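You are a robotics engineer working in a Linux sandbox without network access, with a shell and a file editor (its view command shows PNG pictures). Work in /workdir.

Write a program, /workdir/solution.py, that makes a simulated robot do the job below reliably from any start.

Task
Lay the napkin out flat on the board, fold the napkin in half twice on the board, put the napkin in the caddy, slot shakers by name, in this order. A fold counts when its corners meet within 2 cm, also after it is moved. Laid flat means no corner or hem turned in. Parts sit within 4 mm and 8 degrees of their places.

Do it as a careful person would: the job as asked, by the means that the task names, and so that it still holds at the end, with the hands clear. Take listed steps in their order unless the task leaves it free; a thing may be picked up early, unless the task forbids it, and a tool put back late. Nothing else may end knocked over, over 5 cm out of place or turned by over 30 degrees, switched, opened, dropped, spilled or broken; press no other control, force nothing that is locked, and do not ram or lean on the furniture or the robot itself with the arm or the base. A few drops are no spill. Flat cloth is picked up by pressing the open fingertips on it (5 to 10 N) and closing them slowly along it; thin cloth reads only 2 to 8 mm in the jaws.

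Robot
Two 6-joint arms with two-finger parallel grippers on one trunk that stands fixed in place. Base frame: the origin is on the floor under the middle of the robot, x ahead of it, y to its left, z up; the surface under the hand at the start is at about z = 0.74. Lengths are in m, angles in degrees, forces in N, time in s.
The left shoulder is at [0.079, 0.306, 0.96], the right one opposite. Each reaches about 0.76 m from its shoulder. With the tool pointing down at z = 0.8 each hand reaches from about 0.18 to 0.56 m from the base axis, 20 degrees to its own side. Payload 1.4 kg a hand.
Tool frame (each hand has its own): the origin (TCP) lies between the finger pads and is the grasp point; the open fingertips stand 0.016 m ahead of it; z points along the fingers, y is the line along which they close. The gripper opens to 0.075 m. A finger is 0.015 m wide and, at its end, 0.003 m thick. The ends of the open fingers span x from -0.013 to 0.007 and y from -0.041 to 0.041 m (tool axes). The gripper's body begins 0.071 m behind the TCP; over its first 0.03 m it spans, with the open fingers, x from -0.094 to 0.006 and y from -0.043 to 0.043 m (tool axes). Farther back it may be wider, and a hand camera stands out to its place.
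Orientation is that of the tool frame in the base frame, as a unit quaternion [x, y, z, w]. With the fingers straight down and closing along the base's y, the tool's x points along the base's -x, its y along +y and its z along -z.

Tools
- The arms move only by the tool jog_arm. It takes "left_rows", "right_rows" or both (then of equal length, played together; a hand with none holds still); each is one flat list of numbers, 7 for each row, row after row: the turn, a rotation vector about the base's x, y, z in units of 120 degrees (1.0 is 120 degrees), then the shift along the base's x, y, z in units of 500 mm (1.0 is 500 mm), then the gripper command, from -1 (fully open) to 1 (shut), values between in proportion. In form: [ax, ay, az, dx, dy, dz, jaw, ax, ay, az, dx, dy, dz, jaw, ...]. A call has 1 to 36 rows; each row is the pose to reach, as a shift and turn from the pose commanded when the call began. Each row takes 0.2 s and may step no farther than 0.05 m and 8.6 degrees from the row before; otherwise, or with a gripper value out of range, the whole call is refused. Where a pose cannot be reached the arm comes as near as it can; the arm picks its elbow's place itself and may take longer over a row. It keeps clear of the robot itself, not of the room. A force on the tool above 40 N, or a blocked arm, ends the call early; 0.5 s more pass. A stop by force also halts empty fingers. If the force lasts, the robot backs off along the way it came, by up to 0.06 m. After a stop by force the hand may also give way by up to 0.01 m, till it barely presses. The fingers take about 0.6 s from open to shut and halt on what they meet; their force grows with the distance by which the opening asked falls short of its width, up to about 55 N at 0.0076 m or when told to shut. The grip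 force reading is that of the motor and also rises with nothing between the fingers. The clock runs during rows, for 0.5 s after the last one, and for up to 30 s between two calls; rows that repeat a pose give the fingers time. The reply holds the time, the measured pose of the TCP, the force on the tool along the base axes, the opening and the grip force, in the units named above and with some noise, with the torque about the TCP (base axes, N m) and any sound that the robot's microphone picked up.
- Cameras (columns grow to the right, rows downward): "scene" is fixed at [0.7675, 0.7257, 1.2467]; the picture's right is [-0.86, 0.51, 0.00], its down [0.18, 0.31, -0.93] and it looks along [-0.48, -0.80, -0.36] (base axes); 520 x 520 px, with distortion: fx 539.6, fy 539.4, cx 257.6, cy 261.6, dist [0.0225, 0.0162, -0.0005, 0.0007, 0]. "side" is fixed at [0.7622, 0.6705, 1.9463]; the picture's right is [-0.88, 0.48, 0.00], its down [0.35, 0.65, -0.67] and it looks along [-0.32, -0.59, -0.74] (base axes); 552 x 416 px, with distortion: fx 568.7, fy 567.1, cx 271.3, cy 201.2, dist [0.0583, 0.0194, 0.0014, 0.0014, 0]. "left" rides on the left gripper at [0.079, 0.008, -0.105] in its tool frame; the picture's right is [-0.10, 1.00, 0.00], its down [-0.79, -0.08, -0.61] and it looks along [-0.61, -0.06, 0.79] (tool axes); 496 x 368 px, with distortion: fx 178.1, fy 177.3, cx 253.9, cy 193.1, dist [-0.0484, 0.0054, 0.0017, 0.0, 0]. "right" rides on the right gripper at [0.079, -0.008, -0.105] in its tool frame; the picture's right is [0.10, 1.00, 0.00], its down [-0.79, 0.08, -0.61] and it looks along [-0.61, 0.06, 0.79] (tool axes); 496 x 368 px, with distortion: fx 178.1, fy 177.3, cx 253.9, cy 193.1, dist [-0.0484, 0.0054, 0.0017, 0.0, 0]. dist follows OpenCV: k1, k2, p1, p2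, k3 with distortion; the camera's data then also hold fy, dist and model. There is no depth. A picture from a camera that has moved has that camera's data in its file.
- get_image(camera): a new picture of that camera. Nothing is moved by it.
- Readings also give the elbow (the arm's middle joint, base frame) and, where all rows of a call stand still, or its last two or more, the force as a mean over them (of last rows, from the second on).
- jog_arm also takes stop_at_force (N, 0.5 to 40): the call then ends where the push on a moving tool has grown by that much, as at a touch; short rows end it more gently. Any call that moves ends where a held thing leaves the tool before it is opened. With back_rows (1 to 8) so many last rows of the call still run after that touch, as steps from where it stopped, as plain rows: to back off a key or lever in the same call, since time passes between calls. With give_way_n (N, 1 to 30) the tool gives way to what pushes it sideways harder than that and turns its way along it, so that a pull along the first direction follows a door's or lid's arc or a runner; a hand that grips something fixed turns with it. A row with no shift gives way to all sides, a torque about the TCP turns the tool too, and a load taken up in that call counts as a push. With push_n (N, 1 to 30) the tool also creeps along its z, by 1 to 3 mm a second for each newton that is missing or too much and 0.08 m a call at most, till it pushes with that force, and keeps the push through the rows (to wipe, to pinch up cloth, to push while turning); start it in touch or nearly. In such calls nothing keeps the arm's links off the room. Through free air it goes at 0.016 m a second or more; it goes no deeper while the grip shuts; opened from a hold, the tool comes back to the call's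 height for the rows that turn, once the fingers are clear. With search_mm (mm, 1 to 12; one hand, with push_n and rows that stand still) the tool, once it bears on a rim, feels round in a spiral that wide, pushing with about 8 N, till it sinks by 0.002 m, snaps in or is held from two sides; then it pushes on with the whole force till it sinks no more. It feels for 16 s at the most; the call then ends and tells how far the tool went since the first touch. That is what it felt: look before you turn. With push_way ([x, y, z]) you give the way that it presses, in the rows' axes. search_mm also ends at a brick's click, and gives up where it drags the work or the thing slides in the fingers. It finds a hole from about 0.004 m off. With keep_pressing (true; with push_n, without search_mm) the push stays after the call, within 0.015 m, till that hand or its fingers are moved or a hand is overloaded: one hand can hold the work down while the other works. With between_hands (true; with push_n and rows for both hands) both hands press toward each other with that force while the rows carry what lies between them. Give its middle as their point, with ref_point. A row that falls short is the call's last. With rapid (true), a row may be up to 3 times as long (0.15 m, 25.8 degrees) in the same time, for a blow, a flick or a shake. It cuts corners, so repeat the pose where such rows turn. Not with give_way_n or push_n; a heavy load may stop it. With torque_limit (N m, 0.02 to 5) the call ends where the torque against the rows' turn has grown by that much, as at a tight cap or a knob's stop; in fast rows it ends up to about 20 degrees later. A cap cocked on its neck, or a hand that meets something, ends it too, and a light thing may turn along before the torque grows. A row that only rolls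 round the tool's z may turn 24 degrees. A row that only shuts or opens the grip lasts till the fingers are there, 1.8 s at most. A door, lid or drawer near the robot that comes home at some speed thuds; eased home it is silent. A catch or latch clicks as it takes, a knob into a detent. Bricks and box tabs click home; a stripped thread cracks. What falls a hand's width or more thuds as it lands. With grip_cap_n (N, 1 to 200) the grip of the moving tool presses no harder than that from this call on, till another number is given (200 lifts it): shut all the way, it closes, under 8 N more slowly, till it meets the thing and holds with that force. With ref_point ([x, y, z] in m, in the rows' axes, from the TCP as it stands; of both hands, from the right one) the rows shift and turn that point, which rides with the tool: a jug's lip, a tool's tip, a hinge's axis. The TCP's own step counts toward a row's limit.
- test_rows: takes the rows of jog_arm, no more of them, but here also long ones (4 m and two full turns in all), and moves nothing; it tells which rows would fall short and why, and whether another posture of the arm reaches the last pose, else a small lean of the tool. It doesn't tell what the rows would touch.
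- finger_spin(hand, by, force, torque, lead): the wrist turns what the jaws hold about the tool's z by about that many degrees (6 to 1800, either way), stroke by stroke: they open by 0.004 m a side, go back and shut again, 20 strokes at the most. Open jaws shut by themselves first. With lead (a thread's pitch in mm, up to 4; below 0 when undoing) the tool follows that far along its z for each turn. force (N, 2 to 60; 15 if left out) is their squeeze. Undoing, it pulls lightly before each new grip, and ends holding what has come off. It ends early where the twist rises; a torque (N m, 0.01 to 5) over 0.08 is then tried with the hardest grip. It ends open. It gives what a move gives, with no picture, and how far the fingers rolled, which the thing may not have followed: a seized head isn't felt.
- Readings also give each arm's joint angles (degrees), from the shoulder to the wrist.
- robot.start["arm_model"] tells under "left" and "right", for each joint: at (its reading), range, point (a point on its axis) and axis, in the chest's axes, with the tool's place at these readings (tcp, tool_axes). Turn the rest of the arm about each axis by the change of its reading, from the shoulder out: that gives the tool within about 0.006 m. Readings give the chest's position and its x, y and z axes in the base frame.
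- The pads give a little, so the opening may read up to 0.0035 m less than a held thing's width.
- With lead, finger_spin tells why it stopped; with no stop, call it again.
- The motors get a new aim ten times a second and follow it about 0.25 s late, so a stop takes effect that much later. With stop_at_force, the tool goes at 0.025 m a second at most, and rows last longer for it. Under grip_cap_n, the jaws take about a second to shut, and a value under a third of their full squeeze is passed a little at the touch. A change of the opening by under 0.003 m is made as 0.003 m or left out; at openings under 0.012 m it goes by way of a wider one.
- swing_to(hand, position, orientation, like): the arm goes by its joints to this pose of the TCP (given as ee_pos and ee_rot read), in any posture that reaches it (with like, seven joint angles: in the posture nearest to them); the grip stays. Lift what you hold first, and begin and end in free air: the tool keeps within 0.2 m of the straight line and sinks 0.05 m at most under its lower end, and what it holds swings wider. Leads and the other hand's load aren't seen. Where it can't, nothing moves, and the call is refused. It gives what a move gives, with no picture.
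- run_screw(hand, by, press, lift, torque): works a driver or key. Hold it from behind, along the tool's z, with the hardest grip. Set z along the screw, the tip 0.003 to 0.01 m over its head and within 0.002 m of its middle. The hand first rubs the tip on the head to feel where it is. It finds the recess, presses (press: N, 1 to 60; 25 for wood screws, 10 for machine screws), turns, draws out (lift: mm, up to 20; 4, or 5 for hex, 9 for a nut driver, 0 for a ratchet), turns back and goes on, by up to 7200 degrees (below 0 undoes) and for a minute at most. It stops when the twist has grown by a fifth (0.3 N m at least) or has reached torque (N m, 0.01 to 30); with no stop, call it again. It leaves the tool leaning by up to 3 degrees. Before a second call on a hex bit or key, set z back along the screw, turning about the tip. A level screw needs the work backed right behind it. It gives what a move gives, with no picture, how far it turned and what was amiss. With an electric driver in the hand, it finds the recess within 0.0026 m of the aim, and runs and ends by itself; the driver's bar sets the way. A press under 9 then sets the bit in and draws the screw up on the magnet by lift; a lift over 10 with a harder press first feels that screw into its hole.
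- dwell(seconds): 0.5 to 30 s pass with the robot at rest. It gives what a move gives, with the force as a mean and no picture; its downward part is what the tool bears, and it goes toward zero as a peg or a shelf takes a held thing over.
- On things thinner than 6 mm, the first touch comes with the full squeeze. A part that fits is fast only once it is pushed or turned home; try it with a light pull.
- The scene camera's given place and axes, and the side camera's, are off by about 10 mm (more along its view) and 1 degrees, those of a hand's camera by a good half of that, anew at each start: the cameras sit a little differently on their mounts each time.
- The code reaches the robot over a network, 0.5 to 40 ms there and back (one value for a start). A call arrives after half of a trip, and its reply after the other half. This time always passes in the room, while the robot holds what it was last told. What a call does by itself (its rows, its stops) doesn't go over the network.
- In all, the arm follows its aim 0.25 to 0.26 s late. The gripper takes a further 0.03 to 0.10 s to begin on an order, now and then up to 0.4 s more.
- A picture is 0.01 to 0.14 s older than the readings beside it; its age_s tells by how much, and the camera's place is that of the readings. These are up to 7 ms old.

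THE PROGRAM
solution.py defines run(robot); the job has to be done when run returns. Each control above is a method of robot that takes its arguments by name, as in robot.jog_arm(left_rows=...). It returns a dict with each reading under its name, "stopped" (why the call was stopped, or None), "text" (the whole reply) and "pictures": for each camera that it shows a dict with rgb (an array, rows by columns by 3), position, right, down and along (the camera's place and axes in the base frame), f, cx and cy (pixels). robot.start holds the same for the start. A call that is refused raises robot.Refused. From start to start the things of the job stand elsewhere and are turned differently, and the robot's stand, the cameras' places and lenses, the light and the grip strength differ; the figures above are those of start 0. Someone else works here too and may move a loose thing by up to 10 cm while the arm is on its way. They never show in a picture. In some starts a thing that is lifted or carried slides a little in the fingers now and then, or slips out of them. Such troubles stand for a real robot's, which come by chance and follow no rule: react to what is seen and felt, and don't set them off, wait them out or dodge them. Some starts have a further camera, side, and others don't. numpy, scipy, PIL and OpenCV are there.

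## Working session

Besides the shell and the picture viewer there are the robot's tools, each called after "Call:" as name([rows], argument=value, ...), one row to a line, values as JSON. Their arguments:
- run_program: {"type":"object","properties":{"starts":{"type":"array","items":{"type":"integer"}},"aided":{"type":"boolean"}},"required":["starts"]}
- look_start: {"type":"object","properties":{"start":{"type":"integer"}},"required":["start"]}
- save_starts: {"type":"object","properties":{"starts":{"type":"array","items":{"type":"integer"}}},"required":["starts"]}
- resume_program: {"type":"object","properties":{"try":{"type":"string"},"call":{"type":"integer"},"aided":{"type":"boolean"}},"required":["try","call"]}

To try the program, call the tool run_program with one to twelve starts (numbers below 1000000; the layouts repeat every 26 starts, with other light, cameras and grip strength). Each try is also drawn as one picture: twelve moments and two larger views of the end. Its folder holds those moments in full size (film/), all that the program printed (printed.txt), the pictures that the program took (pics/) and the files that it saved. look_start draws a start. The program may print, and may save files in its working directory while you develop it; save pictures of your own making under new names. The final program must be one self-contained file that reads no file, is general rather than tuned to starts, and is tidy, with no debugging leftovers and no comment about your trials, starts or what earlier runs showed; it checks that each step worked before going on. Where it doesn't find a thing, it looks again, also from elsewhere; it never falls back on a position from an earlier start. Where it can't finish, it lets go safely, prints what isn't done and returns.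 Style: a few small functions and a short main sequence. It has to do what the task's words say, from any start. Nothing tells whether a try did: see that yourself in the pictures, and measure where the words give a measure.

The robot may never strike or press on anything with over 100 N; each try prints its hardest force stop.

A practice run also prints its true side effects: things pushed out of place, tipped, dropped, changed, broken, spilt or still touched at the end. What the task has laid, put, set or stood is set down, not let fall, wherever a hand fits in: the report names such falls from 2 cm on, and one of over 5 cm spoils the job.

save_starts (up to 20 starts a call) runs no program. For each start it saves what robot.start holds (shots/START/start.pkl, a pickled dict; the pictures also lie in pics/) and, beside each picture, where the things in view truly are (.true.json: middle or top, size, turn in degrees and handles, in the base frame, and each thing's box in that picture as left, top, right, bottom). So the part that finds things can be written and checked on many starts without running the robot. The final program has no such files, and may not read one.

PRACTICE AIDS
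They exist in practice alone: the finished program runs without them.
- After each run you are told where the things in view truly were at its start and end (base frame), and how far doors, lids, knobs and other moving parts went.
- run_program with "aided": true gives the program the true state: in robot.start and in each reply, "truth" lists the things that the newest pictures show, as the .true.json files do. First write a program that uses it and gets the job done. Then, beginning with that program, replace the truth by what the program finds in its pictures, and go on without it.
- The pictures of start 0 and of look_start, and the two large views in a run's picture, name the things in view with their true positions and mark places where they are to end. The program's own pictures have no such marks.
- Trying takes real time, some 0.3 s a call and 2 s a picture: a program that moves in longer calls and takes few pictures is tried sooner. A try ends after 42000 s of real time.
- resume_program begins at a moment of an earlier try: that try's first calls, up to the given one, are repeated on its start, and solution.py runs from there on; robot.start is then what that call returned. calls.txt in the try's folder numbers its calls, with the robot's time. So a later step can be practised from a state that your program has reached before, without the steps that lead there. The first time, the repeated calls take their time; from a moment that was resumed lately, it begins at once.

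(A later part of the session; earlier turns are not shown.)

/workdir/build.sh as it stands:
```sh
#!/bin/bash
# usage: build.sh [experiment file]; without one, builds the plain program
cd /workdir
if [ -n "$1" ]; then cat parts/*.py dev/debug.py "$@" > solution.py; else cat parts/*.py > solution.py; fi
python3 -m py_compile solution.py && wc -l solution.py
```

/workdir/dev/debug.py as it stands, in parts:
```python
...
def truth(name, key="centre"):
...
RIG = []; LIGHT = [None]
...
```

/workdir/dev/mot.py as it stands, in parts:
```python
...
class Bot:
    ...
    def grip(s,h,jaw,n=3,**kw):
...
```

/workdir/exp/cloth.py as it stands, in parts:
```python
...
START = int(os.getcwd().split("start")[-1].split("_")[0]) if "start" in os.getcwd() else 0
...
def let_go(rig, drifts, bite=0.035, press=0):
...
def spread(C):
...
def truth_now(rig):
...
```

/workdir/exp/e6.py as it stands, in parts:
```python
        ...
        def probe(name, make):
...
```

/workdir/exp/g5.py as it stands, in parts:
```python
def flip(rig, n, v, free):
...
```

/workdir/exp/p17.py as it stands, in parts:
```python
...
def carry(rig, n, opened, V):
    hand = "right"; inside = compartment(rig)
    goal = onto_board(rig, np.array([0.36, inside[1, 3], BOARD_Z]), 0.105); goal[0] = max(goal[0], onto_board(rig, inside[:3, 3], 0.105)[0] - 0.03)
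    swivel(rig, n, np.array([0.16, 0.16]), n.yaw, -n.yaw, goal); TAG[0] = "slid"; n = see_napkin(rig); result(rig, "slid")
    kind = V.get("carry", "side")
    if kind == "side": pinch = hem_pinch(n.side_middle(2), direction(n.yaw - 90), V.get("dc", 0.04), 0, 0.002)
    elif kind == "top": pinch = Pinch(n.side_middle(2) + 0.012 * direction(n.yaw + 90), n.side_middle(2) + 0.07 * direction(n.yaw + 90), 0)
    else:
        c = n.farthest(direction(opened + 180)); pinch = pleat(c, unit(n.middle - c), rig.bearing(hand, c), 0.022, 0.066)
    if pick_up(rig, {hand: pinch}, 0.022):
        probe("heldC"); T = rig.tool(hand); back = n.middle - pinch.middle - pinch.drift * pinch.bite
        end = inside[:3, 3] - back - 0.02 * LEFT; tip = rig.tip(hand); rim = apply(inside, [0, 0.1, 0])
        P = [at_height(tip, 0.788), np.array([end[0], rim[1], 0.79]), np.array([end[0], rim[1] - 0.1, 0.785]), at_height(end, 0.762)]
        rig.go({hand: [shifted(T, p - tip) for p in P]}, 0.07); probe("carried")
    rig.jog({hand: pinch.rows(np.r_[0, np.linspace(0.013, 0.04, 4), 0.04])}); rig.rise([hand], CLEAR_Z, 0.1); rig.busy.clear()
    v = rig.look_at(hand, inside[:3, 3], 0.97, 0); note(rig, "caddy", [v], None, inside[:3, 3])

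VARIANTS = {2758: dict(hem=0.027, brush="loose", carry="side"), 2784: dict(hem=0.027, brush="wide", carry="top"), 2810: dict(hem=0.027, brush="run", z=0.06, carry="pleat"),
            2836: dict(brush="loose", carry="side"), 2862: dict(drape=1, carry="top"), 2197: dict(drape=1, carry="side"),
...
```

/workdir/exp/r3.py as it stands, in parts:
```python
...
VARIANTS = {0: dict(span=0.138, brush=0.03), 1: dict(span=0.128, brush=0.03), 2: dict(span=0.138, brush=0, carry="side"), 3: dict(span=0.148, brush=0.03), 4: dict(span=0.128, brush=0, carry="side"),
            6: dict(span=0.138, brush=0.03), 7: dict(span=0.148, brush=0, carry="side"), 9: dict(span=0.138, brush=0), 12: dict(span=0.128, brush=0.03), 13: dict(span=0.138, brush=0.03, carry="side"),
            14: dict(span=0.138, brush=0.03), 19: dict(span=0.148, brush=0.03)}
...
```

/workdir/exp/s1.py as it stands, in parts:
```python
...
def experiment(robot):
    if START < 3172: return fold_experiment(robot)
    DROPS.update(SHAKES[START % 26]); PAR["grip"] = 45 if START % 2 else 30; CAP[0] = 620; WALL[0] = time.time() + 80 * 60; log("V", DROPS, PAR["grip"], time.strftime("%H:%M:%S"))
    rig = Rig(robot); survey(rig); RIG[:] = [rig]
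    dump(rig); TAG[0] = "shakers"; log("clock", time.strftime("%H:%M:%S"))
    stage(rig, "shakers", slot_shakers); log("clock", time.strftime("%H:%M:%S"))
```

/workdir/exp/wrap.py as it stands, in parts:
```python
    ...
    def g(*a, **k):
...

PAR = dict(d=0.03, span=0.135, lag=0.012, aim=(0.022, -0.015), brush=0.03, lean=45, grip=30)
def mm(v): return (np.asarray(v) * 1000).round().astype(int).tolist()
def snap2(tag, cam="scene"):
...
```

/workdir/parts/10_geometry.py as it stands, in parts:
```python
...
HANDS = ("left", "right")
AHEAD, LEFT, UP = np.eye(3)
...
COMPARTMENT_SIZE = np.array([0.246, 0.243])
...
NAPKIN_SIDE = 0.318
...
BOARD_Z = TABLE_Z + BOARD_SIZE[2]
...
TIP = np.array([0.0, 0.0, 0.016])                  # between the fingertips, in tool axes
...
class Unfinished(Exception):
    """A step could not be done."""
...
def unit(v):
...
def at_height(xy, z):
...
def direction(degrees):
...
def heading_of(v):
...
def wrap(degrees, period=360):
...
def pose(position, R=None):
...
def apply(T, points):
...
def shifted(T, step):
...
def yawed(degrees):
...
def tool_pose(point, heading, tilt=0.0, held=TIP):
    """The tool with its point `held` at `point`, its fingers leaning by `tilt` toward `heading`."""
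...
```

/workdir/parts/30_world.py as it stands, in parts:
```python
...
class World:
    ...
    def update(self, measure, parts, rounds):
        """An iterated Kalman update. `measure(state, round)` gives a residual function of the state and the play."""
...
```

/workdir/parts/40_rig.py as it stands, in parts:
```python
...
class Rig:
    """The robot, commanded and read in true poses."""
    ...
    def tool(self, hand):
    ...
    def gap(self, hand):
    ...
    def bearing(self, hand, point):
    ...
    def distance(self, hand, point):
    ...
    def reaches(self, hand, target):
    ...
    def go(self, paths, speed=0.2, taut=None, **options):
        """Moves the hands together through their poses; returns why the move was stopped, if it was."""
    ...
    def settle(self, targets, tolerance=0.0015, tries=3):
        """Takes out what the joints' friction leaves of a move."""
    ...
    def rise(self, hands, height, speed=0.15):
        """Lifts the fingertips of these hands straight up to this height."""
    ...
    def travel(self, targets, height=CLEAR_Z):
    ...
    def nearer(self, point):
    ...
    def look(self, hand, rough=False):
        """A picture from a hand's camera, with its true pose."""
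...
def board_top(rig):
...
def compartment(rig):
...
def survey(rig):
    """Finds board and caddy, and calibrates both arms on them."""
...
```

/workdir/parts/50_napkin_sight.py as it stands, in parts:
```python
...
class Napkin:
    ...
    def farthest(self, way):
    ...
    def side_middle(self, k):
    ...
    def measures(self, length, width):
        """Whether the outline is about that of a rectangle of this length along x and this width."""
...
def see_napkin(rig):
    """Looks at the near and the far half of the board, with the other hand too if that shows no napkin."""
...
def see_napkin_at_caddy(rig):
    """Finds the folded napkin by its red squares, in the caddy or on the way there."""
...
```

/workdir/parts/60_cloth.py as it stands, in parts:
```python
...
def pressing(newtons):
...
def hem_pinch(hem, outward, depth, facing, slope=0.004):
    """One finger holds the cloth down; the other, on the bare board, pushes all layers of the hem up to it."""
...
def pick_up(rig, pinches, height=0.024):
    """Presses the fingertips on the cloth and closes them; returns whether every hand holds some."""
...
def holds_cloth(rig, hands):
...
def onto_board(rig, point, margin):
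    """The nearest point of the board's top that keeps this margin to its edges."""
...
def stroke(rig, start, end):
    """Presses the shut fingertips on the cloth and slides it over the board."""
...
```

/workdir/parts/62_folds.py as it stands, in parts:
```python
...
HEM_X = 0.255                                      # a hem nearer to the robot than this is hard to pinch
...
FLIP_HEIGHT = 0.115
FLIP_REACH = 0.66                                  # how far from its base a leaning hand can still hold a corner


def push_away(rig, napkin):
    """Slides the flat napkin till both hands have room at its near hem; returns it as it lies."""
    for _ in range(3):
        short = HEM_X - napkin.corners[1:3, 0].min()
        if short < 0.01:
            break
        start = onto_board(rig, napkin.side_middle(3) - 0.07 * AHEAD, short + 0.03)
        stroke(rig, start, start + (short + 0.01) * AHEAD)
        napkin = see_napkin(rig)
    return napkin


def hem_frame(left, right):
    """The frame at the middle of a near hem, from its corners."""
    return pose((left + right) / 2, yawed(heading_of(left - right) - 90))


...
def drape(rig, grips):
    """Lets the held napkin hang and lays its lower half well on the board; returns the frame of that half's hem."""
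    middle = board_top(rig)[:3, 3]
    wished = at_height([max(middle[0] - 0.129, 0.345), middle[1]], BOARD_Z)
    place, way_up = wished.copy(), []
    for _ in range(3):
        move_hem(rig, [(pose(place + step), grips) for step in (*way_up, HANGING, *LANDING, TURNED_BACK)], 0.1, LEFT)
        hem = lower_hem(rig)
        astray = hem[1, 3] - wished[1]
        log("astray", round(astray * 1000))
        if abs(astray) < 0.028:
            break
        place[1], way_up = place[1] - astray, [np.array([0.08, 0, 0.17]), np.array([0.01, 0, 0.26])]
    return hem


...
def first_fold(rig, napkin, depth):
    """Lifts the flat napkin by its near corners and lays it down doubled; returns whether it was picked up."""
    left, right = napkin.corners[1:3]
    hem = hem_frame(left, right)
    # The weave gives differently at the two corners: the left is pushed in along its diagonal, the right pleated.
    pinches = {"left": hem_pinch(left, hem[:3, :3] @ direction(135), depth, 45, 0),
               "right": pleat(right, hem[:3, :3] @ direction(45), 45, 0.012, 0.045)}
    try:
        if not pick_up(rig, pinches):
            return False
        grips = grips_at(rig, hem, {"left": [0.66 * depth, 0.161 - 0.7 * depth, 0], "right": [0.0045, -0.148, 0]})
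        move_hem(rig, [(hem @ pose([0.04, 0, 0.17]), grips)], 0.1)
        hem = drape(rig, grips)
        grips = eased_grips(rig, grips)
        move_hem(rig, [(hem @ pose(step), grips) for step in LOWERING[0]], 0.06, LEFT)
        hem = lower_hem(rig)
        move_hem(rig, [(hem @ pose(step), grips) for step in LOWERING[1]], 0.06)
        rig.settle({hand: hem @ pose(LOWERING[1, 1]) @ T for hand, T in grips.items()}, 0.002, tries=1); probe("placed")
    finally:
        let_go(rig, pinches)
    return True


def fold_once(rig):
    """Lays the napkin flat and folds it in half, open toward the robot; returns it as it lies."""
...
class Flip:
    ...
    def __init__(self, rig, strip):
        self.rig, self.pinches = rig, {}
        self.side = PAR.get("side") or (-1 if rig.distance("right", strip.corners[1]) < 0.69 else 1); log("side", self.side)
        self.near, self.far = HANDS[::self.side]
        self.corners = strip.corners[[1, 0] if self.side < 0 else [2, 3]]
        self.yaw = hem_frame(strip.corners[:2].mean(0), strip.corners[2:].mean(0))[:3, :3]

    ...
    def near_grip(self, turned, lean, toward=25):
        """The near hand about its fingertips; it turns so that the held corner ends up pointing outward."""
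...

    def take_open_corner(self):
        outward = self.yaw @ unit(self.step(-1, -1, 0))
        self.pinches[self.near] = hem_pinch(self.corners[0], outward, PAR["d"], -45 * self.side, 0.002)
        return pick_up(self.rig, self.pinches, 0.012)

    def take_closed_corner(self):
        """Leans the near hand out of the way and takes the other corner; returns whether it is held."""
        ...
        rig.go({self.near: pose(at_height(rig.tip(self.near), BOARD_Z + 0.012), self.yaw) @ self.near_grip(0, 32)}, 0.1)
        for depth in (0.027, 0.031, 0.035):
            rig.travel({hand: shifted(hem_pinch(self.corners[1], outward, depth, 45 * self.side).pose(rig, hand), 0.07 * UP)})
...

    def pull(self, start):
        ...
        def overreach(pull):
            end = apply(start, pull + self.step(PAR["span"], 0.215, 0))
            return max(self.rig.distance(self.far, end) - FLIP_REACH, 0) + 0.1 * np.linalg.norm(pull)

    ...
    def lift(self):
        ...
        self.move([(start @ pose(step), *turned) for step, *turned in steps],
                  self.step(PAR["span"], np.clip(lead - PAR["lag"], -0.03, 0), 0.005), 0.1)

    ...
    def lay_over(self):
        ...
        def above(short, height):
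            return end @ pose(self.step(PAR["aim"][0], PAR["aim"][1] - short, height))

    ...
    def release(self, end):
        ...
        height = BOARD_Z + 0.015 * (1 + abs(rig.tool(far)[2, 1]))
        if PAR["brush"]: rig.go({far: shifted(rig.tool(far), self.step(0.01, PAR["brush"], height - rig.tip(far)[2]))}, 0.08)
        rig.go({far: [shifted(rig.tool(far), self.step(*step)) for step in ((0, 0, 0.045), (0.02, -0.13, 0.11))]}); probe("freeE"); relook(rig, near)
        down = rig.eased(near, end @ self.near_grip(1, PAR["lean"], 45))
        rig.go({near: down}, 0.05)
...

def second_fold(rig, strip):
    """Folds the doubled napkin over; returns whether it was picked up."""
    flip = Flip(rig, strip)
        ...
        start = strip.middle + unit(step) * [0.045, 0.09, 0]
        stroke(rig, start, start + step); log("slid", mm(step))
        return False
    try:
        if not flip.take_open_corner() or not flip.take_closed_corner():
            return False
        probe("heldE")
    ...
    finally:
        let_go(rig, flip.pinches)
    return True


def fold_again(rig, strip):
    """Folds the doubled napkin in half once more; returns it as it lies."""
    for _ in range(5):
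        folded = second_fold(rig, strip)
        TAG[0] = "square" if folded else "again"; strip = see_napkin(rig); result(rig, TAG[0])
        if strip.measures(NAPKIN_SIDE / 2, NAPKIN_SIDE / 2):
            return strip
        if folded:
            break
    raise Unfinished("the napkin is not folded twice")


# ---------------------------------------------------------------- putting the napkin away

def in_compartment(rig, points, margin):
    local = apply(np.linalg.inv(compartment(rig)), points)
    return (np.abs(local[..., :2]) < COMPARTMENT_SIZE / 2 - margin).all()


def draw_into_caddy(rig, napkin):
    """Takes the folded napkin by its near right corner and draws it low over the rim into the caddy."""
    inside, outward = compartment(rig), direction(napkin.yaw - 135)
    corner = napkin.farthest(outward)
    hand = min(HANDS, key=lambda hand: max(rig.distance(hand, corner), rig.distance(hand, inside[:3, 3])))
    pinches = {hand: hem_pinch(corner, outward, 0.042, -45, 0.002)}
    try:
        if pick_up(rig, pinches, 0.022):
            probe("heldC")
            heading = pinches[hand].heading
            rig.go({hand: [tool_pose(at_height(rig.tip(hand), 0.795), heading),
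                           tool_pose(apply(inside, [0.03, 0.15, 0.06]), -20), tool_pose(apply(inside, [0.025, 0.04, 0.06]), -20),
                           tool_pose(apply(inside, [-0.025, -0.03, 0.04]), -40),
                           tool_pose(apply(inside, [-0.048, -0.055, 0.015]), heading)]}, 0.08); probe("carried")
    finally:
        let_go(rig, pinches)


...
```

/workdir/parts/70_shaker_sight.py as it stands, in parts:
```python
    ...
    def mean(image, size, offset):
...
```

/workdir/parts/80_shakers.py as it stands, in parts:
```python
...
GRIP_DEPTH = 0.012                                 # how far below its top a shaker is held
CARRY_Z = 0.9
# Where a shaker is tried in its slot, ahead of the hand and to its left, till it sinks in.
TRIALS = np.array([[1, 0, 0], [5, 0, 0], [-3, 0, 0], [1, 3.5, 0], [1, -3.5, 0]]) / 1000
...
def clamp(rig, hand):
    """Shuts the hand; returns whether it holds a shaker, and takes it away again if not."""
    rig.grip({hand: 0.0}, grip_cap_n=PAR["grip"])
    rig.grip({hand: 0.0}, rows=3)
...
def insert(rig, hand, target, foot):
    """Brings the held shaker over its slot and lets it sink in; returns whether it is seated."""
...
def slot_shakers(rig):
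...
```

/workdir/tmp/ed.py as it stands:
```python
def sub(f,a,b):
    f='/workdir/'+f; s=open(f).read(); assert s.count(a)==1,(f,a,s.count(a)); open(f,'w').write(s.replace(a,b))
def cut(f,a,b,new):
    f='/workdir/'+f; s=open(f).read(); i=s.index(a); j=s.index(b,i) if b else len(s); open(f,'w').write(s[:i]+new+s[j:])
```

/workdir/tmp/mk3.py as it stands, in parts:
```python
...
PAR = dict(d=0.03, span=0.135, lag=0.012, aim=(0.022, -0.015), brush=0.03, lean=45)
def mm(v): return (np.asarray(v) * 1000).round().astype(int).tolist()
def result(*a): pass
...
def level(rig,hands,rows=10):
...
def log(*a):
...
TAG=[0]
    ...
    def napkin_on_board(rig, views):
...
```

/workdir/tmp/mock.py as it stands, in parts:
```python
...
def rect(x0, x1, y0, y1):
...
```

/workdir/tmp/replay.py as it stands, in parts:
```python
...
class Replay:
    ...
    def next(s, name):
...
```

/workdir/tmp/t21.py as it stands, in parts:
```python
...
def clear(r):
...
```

View /workdir/tmp/m.png

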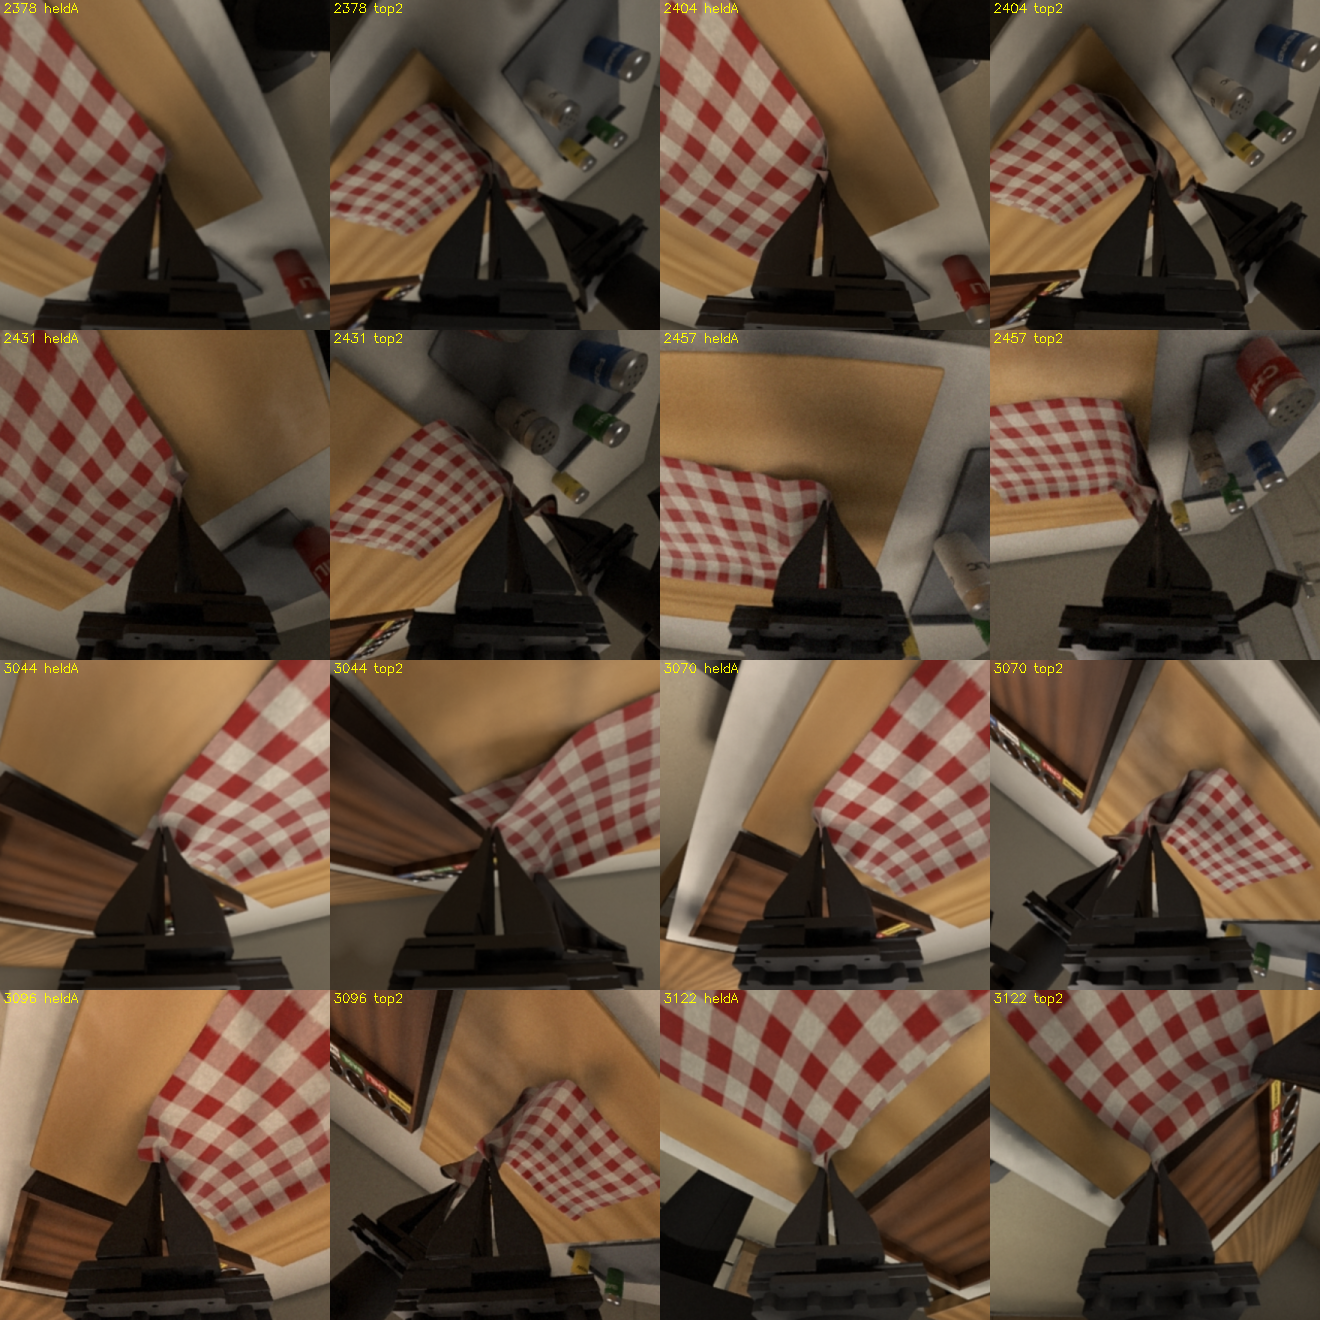

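```bash
cd /workdir && cp -r parts parts_old117 && python3 - <<'EOF'
import sys; sys.path.insert(0,'tmp')
from ed import *
F='parts/62_folds.py'
sub(F,'''FLIP_REACH = 0.66 ''','''FLIP_SPAN = 0.135                                  # between the fingertips that hold an end of the doubled napkin
FLIP_AIM = (0.022, -0.015)                         # where the near fingertips end, from the corner below them
BRUSH = 0.03
FLIP_REACH = 0.66 ''')
cut(F,'def push_away','def hem_frame','''def push_away(rig, napkin):
    """Slides the flat napkin till both hands have room at its near hem, clear of the shakers; returns it as it lies."""
    for _ in range(3):
        short = HEM_X - napkin.corners[1:3, 0].min()
        if short < 0.01:
            break
        step = np.array([short + 0.01, board_top(rig)[1, 3] + 0.142 - napkin.corners[1, 1], 0])
        start = onto_board(rig, napkin.side_middle(3) - 0.07 * AHEAD, short + 0.03)
        stroke(rig, start, start + step)
        napkin = see_napkin(rig)
    return napkin


''')
sub(F,"0.345), middle[1]], BOARD_Z)","0.345), middle[1] - 0.01], BOARD_Z)")
sub(F,'''tries=1); probe("placed")
    finally:''','''tries=1); probe("placed")
    except Unfinished as trouble:
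        log("TROUBLE", trouble); probe("lost")
        return False
    finally:''')
sub(F,"lays it down doubled; returns whether it was picked up.","lays it down doubled; returns whether it stayed in the hands.")
sub(F,'''self.side = PAR.get("side") or (-1 if rig.distance("right", strip.corners[1]) < 0.69 else 1); log("side", self.side)''',
      '''self.side = -1 if rig.distance("right", strip.corners[1]) < 0.69 else 1; log("side", self.side)''')
cut(F,'    def take_open_corner','        for depth in (0.027, 0.031, 0.035)','''    def take_open_corner(self, depth):
        """Pinches the open corner and lifts it a little; returns whether both layers came along."""
        rig, hand, outward = self.rig, self.near, self.yaw @ unit(self.step(-1, -1, 0))
        self.pinches[hand] = hem_pinch(self.corners[0], outward, depth, -45 * self.side, 0.002)
        if not pick_up(rig, self.pinches, 0.012):
            return False
        low, spot = rig.tool(hand), at_height(rig.tip(hand), BOARD_Z); probe("heldA")
        rig.go({hand: shifted(low, 0.038 * UP - 0.03 * outward)}, 0.08); TAG[0] = "peek"
        seen = napkin_on_board(rig, [rig.look(hand)])
        both = seen is not None and (seen.farthest(outward) - spot) @ outward < -0.014; both = peeked(rig, hand, seen, spot, outward, both)
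        rig.go({hand: pose(spot + 0.012 * UP, self.yaw) @ self.near_grip(0, 32) if both else low}, 0.1)
        return both and holds_cloth(rig, [hand])

    def take_closed_corner(self):
        """Takes the other corner of that end; returns whether it is held."""
        rig, hand, outward = self.rig, self.far, self.yaw @ unit(self.step(1, -1, 0))
''')
s=open(F).read()
s=s.replace('PAR["span"]','FLIP_SPAN').replace('PAR["lag"]','0.012').replace('PAR["aim"]','FLIP_AIM').replace('PAR["lean"]','45')
s=s.replace('if PAR["brush"]: rig.go','rig.go').replace('PAR["brush"]','BRUSH')
open(F,'w').write(s)
sub(F,'def second_fold(rig, strip):\n    """Folds the doubled napkin over; returns whether it was picked up."""','def second_fold(rig, strip, depth):\n    """Folds the doubled napkin over; returns the way in which its closed corner then points, or None if it was not picked up."""')
sub(F,'''log("slid", mm(step))
        return False''','''log("slid", mm(step))
        return None''')
sub(F,'''flip.take_open_corner() or not flip.take_closed_corner():
            return False''','''flip.take_open_corner(depth) or not flip.take_closed_corner():
            return None''')
cut(F,'''        let_go(rig, flip.pinches)
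    return True''',None,'''        let_go(rig, flip.pinches)
    return -45 * flip.side


def fold_again(rig, strip):
    """Folds the doubled napkin in half once more; returns it as it lies and the heading of its closed corner."""
    for depth in (0.03, 0.034, 0.03, 0.038, 0.034, 0.042):
        closed = second_fold(rig, strip, depth)
        TAG[0] = "square" if closed else "again"; strip = see_napkin(rig); result(rig, TAG[0])
        if closed and strip.measures(NAPKIN_SIDE / 2, NAPKIN_SIDE / 2):
            return strip, closed + strip.yaw
        if closed:
            break
    raise Unfinished("the napkin is not folded twice")


# ---------------------------------------------------------------- putting the napkin away

def in_compartment(rig, points, margin):
    local = apply(np.linalg.inv(compartment(rig)), points)
    return (np.abs(local[..., :2]) < COMPARTMENT_SIZE / 2 - margin).all()


def swivel(rig, napkin, goal, angle):
    """Presses the open fingertips on the folded napkin, slides it to this place and turns it there."""
    shares = np.linspace(0, 1, 4 * (int(abs(angle) / 32) + 1) + 1)
    path = [napkin.middle + min(3 * share, 1) * (goal - napkin.middle) for share in shares]
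    hand = rig.nearer(goal)
    headings = rig.bearing(hand, goal) + angle * (shares - 0.5)
    tilt = next((tilt for tilt in range(0, 36, 4) if all(
        rig.reaches(hand, tool_pose(point + 0.01 * UP, heading, tilt)) for point, heading in zip(path, headings))), 36)
    rig.openings[hand] = 0.06; log("swivel", hand, round(angle), "tilt", tilt)
    above = {hand: tool_pose(path[0] + 0.02 * UP, headings[0], tilt)}
    if not rig.travel(above):
        rig.settle(above, 0.002)
        for k in range(1, len(shares), 4):
            level(rig, [hand], 10 if k == 1 else 3)
            R, height = rig.tool(hand)[:3, :3], rig.tip(hand)[2]
            turns = [yawed(heading - heading_of(-R[:, 0])) @ R for heading in headings[k:k + 4]]
            rig.go({hand: [pose(at_height(point, height) - R @ TIP, R) for point, R in zip(path[k:], turns)]}, 0.06, **pressing(7))
    rig.rise([hand], BOARD_Z + 0.04, 0.08); log("turned by", round(heading_of(-rig.tool(hand)[:3, 0]) - headings[0]))


def turn_to_caddy(rig, napkin, closed):
    """Turns the folded napkin till its closed corner points to the caddy; returns it and that corner's heading."""
    for _ in range(3):
        if abs(wrap(closed + 80)) < 35:
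            break
        angle = wrap(-80 - closed)
        swivel(rig, napkin, onto_board(rig, compartment(rig)[:3, 3] + 0.06 * AHEAD, 0.12), angle)
        TAG[0] = "swivelled"; napkin = see_napkin(rig); result(rig, "swivelled")
        closed += 0.9 * angle
        closed += wrap(napkin.yaw + 45 - closed, 90); log("closed", round(closed), "truly", closed_truly(rig))
    return napkin, closed


def draw_into_caddy(rig, napkin, closed):
    """Takes the folded napkin by its closed corner and draws it low over the rim into the caddy."""
    inside, outward = compartment(rig), direction(closed)
    corner = napkin.farthest(outward)
    hand = min(HANDS, key=lambda hand: max(rig.distance(hand, corner), rig.distance(hand, inside[:3, 3])))
    pinches = {hand: hem_pinch(corner, outward, 0.04, 0, 0.002)}
    try:
        if pick_up(rig, pinches, 0.022):
            probe("heldC")
            T, tip, end = rig.tool(hand), rig.tip(hand), apply(inside, [-0.005, -0.075, 0])
            ease = yawed(wrap(heading_of(end - tip) - closed)) @ T[:3, :3]
            path = [at_height(tip + share * (end - tip), z) for share, z in ((0.15, 0.795), (0.8, 0.795), (1, 0.76))]
            rig.go({hand: [pose(point - ease @ TIP, ease) for point in path]}, 0.07); probe("carried")
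            pinches[hand] = hem_pinch(end, unit(end - tip), 0.02, 0)
    finally:
        let_go(rig, pinches)


def put_in_caddy(rig, napkin, closed):
    napkin, closed = turn_to_caddy(rig, napkin, closed)
    for _ in range(4):
        if in_compartment(rig, napkin.middle, 0.03):
            stroke(rig, at_height(napkin.middle, BOARD_Z), at_height(compartment(rig)[:3, 3], BOARD_Z))
        else:
            draw_into_caddy(rig, napkin, closed)
        napkin = see_napkin_at_caddy(rig); result(rig, "caddy")
        if in_compartment(rig, napkin.outline, -0.012):
            return
        closed += wrap(napkin.yaw + 45 - closed, 90)
    raise Unfinished("the napkin is not in the caddy")
''')
sub('parts/80_shakers.py','grip_cap_n=PAR["grip"]','grip_cap_n=SHAKER_GRIP')
sub('parts/80_shakers.py','CARRY_Z = 0.9\n','SHAKER_GRIP = 35\nCARRY_Z = 0.9\n')
open('parts/90_main.py','w').write('''

# ---------------------------------------------------------------- the job

def clear_hands(rig):
    """Opens the hands and takes them away from everything."""
    rig.grip(dict.fromkeys(HANDS, 0.045), rows=3)
    rig.busy.clear()
    rig.travel({})


def run(robot):
    rig = Rig(robot)
    steps = ["lay the napkin flat and fold it", "fold it again", "put it in the caddy", "slot the shakers"]
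    try:
        survey(rig)
        strip = fold_once(rig)
        steps.pop(0)
        napkin, closed = fold_again(rig, strip)
        steps.pop(0)
        put_in_caddy(rig, napkin, closed)
        steps.pop(0)
        slot_shakers(rig)
    except (Unfinished, robot.Refused) as trouble:
        print(f"Stopped because {trouble}. Not done: {'; '.join(steps)}.")
    clear_hands(rig)
''')
EOF
grep -n "def tool_pose" -A12 parts/10_geometry.py; grep -n "def leaned" -A5 parts/10_geometry.py; cat tmp/mk3.py | head -70
```

```text
93:def tool_pose(point, heading, tilt=0.0, held=TIP):
94-    """The tool with its point `held` at `point`, its fingers leaning by `tilt` toward `heading`."""
95-    R = yawed(heading) @ turn([0, -np.radians(tilt), 0]) @ np.diag([-1.0, 1.0, -1.0])
96-    return pose(point - R @ held, R)
97-
98-
99-class Arm:
100-    """The kinematics of one arm, with the errors by which it differs from its readings."""
101-
102-    JOINTS = [0, 1, 3, 4, 5, 6]
103-    # Spread of: joint offsets, sag of three joints, shift and lean of the base, shift and turn of the camera.
104-    ERROR_SPREAD = np.r_[np.radians([1, 1, 1, 2, 2, 2.5]), [0.02, 0.02, 0.05], [0.006] * 3, [0.008, 0.015],
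105-                         [0.006, 0.006, 0.015], [0.012] * 3]
83:def leaned(T, rotvec):
84-    """The tool turned about its fingertips."""
85-    R = turn(rotvec) @ T[:3, :3]
86-    return pose(apply(T, TIP) - R @ TIP, R)
87-
88-
exec(open('/workdir/tmp/mock.py').read())
PAR = dict(d=0.03, span=0.135, lag=0.012, aim=(0.022, -0.015), brush=0.03, lean=45)
def mm(v): return (np.asarray(v) * 1000).round().astype(int).tolist()
def result(*a): pass
_l=level
def level(rig,hands,rows=10):
    for h in hands: rig.robot.r[h+"_torque"]=np.zeros(3)
    _l(rig,hands,rows)
def log(*a):
    if a[0] in ("span","side"): OUT.append(str(a[-1]).replace(' ',''))
TAG=[0]
def relook(*a): pass
for k in (0,1,2,3,4,5,6,7,9,10,11,12,13,14,19,21,22,23):
    rig = make(k); B = board_top(rig)[:3, 3]
    p = [max(B[0]-0.129,0.345),B[1]-0.005]; strip = rect(p[0], p[0] + 0.15, p[1] - 0.16, p[1] + 0.16)
    def napkin_on_board(rig, views):
        if len(rig.busy)<2: return strip
        if not hasattr(rig,"yy"):
            rig.s=-1 if rig.tip("right")[0]<rig.tip("left")[0] else 1; t=rig.tip(HANDS[::rig.s][0]); rig.yy=t[1]+rig.s*0.175; rig.xx=t[0]-0.03
        return rect(rig.xx,rig.xx+0.15,min(rig.yy,rig.yy-rig.s*0.15),max(rig.yy,rig.yy-rig.s*0.15))
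    try:
        second_fold(rig,strip); probe("end"); t=rig.robot.t
        sq=rect(rig.xx,rig.xx+0.155,min(rig.yy,rig.yy-rig.s*0.16),max(rig.yy,rig.yy-rig.s*0.16))
        draw_into_caddy(rig,sq); probe("end")
    except Unfinished as e: OUT.append(str(e))
    print(k, B[:2], "%.0fs %.0fs" % (t,rig.robot.t-t), *OUT)
```

```bash
cd /workdir && python3 - <<'EOF'
import sys; sys.path.insert(0,'tmp')
from ed import *
F='parts/62_folds.py'
cut(F,'            T, tip, end = rig.tool(hand)','    finally:\n        let_go(rig, pinches)\n\n\ndef put_in','''            tip = rig.tip(hand)
            way = direction(heading_of(inside[:3, 3] - tip))
            end, R = inside[:3, 3] + 0.083 * way, yawed(wrap(heading_of(way) - closed)) @ rig.tool(hand)[:3, :3]
            path = [at_height(tip + share * (end - tip), z) for share, z in ((0.15, 0.795), (0.8, 0.795), (1, 0.762))]
            rig.go({hand: [pose(point - R @ TIP, R) for point in path]}, 0.07); probe("carried")
            rig.grip({hand: 0.026}, rows=4)
''')
sub(F,'''        if abs(wrap(closed + 80)) < 35:
            break
        angle = wrap(-80 - closed)
        swivel(rig, napkin, onto_board(rig, compartment(rig)[:3, 3] + 0.06 * AHEAD, 0.12), angle)''','''        angle = wrap(-85 - closed)
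        if abs(angle) < 35:
            break
        swivel(rig, napkin, onto_board(rig, compartment(rig)[:3, 3] + 0.04 * AHEAD, 0.12), angle)''')
sub('exp/wrap.py','PAR = dict(d=0.03, span=0.135, lag=0.012, aim=(0.022, -0.015), brush=0.03, lean=45, grip=30)\n','''def peeked(rig, hand, seen, spot, outward, both):
    snap2("peek", hand); C = truth("napkin", "own_corners"); near = np.argsort(np.linalg.norm((C - spot)[:, :2], axis=1))[:2]
    really = (C[near, 2] - BOARD_Z).min() > 0.025
    log("peek", both, really, seen and round(1000 * (seen.farthest(outward) - spot) @ outward), mm(C[near] - rig.tip(hand)), rig.gap(hand)); return really
def closed_truly(rig):
    return round(heading_of(truth("napkin") - truth("napkin", "own_corners").mean(0)))
''')
s=open('exp/s1.py').read()
s=s.replace('PAR["grip"] = 45 if START % 2 else 30; ','globals()["SHAKER_GRIP"] = 45 if START % 2 else 30; ').replace('PAR["grip"]','SHAKER_GRIP').replace('if START < 3172: return','if not 3172 <= START < 3198: return').replace("CAP[0] = 620","CAP[0] = 800")
open('exp/s1.py','w').write(s)
open('exp/r4.py','w').write('''VARIANTS = [dict(FLIP_SPAN=0.138, BRUSH=0.03), dict(FLIP_SPAN=0.128, BRUSH=0.03), dict(FLIP_SPAN=0.138, BRUSH=0.0)]
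def clock(): log("clock", time.strftime("%H:%M:%S"), round(time.process_time()))
def experiment(robot):
    V = VARIANTS[START % 3]; log("V", V); globals().update(V); CAP[0] = 800; WALL[0] = time.time() + 85 * 60; clock()
    rig = Rig(robot); survey(rig); RIG[:] = [rig]
    n = fold_once(rig); clock()
    try: n, closed = fold_again(rig, n)
    finally: clock()
    if spread(truth("napkin", "own_corners")) > 70: return
    TAG[0] = "carry"; put_in_caddy(rig, n, closed)
    log("in caddy", mm(apply(np.linalg.inv(compartment(rig)), truth_now(rig)))); clock()
''')
s=open('tmp/mk3.py').read()
s=s.replace('PAR = dict(d=0.03, span=0.135, lag=0.012, aim=(0.022, -0.015), brush=0.03, lean=45)','def peeked(*a): return True\ndef closed_truly(r): return 0')
s=s.replace('second_fold(rig,strip);','closed=second_fold(rig,strip,0.03);')
s=s.replace('        draw_into_caddy(rig,sq); probe("end")','''        g=onto_board(rig, compartment(rig)[:3, 3] + 0.04 * AHEAD, 0.12); swivel(rig,sq,g,wrap(-85-closed)); probe("end")
        draw_into_caddy(rig,rect(g[0]-0.078,g[0]+0.078,g[1]-0.078,g[1]+0.078),-50); probe("end")''')
s=s.replace('if a[0] in ("span","side"):','if a[0] in ("span","side","swivel","turned by"):')
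open('tmp/mk3.py','w').write(s)
EOF
timeout 550 python3 tmp/mk3.py 2>&1 | cut -c1-220
```

```text
0 [ 0.41  -0.222] 43s 43s -1 heldA[l0 r3] heldE[l21 r32] [-50,80,0] top2[l18 r32] mid[l27 r32] low[l33 r32] freeE[l42 r32] downA[l42 r45] opened[l42 r45] end[l42 r45] 0 -130 end[l0 r0] heldC[l0 r2] carried[l0 r2] end[l0 
1 [ 0.502 -0.015] 42s 41s -1 heldA[l0 r15] heldE[l7 r32] [0,0,0] top2[l18 r32] mid[l21 r32] low[l27 r32] freeE[l33 r32] downA[l33 r45] opened[l33 r45] end[l33 r45] 4 -130 end[l0 r4] heldC[l0 r12] carried[l0 r12] end[l0 r
2 [0.515 0.082] 42s 42s -1 heldA[l0 r36] heldE[l4 r35] [0,0,0] top2[l12 r32] mid[l15 r32] low[l15 r32] freeE[l21 r32] downA[l21 r45] opened[l21 r45] end[l21 r45] 16 -130 end[l16 r0] heldC[l0 r18] carried[l0 r18] end[l0 r
3 [ 0.463 -0.058] 43s 41s -1 heldA[l0 r7] heldE[l4 r32] [0,0,0] top2[l18 r32] mid[l24 r32] low[l27 r32] freeE[l33 r32] downA[l33 r45] opened[l33 r45] end[l33 r45] 0 -130 end[l0 r0] heldC[l0 r2] carried[l0 r2] end[l0 r2]
4 [ 0.344 -0.21 ] 43s 43s -1 heldA[l0 r3] heldE[l21 r32] [-40,70,0] top2[l21 r32] mid[l30 r32] low[l36 r32] freeE[l42 r32] downA[l42 r45] opened[l42 r45] end[l42 r45] 0 -130 end[l0 r0] heldC[l0 r2] carried[l0 r2] end[l0 
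5 [0.359 0.344] 46s 34s 1 heldA[l3 r0] heldE[l32 r39] [-50,-120,0] top2[l32 r27] mid[l32 r42] low[l32 r51] freeE[l32 r63] downA[l45 r63] opened[l45 r63] end[l45 r63] 0 -40 end[l0 r0] heldC[l2 r0] carried[l2 r0] end[l2 r0
6 [ 0.514 -0.116] 43s 42s -1 heldA[l0 r3] heldE[l15 r32] [-20,30,0] top2[l24 r32] mid[l30 r32] low[l36 r32] freeE[l42 r32] downA[l42 r45] opened[l42 r45] end[l42 r45] 0 -130 end[l0 r0] heldC[l0 r9] carried[l0 r9] end[l0 
7 [ 0.409 -0.005] 42s 41s -1 heldA[l0 r15] heldE[l3 r32] [0,0,0] top2[l12 r32] mid[l15 r32] low[l21 r32] freeE[l27 r32] downA[l27 r45] opened[l27 r45] end[l27 r45] 0 -130 end[l0 r0] heldC[l0 r2] carried[l0 r2] end[l0 r2]
9 [0.441 0.137] 42s 42s -1 heldA[l0 r42] heldE[l3 r42] [0,0,0] top2[l0 r32] mid[l0 r32] low[l3 r32] freeE[l6 r32] downA[l6 r45] opened[l6 r45] end[l6 r45] 0 -130 end[l0 r0] heldC[l0 r15] carried[l0 r15] end[l0 r15]
10 [ 0.408 -0.11 ] 43s 41s -1 heldA[l0 r3] heldE[l9 r32] [0,10,0] top2[l21 r32] mid[l30 r32] low[l33 r32] freeE[l42 r32] downA[l42 r45] opened[l42 r45] end[l42 r45] 0 -130 end[l0 r0] heldC[l0 r2] carried[l0 r2] end[l0 r2
11 [ 0.504 -0.099] 43s 42s -1 heldA[l0 r4] heldE[l12 r32] [-10,20,0] top2[l24 r32] mid[l30 r32] low[l33 r32] freeE[l42 r32] downA[l42 r45] opened[l42 r45] end[l42 r45] 0 -130 end[l0 r0] heldC[l0 r9] carried[l0 r9] end[l0
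12 [ 0.509 -0.205] 43s 44s -1 heldA[l0 r3] heldE[l24 r32] [-20,120,0] top2[l21 r32] mid[l30 r32] low[l33 r32] freeE[l42 r32] downA[l42 r45] opened[l42 r45] end[l42 r45] 0 -130 end[l0 r0] heldC[l0 r9] carried[l0 r9] end[l
13 [ 0.44 -0.26] 44s 44s -1 heldA[l0 r3] heldE[l27 r32] [-40,120,0] top2[l21 r32] mid[l30 r32] low[l36 r32] freeE[l42 r32] downA[l42 r45] opened[l42 r45] end[l42 r45] 0 -130 end[l0 r0] heldC[l0 r2] carried[l0 r5] end[l0 
14 [0.402 0.197] 45s 35s 1 heldA[l3 r0] heldE[l32 r18] [-40,-50,0] top2[l32 r18] mid[l32 r30] low[l32 r33] freeE[l32 r42] downA[l45 r42] opened[l45 r42] end[l45 r42] 0 -40 end[l0 r0] heldC[l0 r15] carried[l0 r15] end[l0 
19 [0.459 0.045] 42s 41s -1 heldA[l0 r24] heldE[l3 r32] [0,0,0] top2[l6 r32] mid[l9 r32] low[l12 r32] freeE[l18 r32] downA[l18 r45] opened[l18 r45] end[l18 r45] 0 -130 end[l0 r0] heldC[l0 r6] carried[l0 r6] end[l0 r6]
21 [ 0.357 -0.068] 43s 42s -1 heldA[l0 r4] heldE[l4 r32] [0,0,0] top2[l18 r32] mid[l24 r32] low[l30 r32] freeE[l36 r32] downA[l36 r45] opened[l36 r45] end[l36 r45] 0 -130 end[l0 r0] heldC[l0 r2] carried[l0 r2] end[l0 r2]
22 [ 0.457 -0.111] 43s 41s -1 heldA[l0 r3] heldE[l9 r32] [0,10,0] top2[l21 r32] mid[l30 r32] low[l33 r32] freeE[l42 r32] downA[l42 r45] opened[l42 r45] end[l42 r45] 0 -130 end[l0 r0] heldC[l0 r2] carried[l0 r2] end[l0 r2
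23 [ 0.346 -0.262] 45s 44s -1 heldA[l0 r3] heldE[l27 r32] [-50,120,0] top2[l18 r32] mid[l27 r32] low[l33 r32] freeE[l42 r32] downA[l42 r45] opened[l42 r45] end[l42 r45] 0 -130 end[l0 r0] heldC[l0 r2] carried[l0 r2] end[l
```

```bash
cd /workdir && ./build.sh exp/base.py exp/wrap.py exp/r4.py exp/s1.py && python3 - <<'EOF'
import ast,builtins
src=open('/workdir/solution.py').read(); t=ast.parse(src)
defined=set(dir(builtins))
for n in ast.walk(t):
    if isinstance(n,(ast.FunctionDef,ast.ClassDef)): defined.add(n.name)
    if isinstance(n,ast.arg): defined.add(n.arg)
    if isinstance(n,ast.Name) and isinstance(n.ctx,ast.Store): defined.add(n.id)
    if isinstance(n,(ast.Import,ast.ImportFrom)): defined|={(a.asname or a.name).split('.')[0] for a in n.names}
    if isinstance(n,ast.ExceptHandler) and n.name: defined.add(n.name)
print({n.id for n in ast.walk(t) if isinstance(n,ast.Name) and n.id not in defined})
EOF
```

```text
2086 solution.py
set()
```

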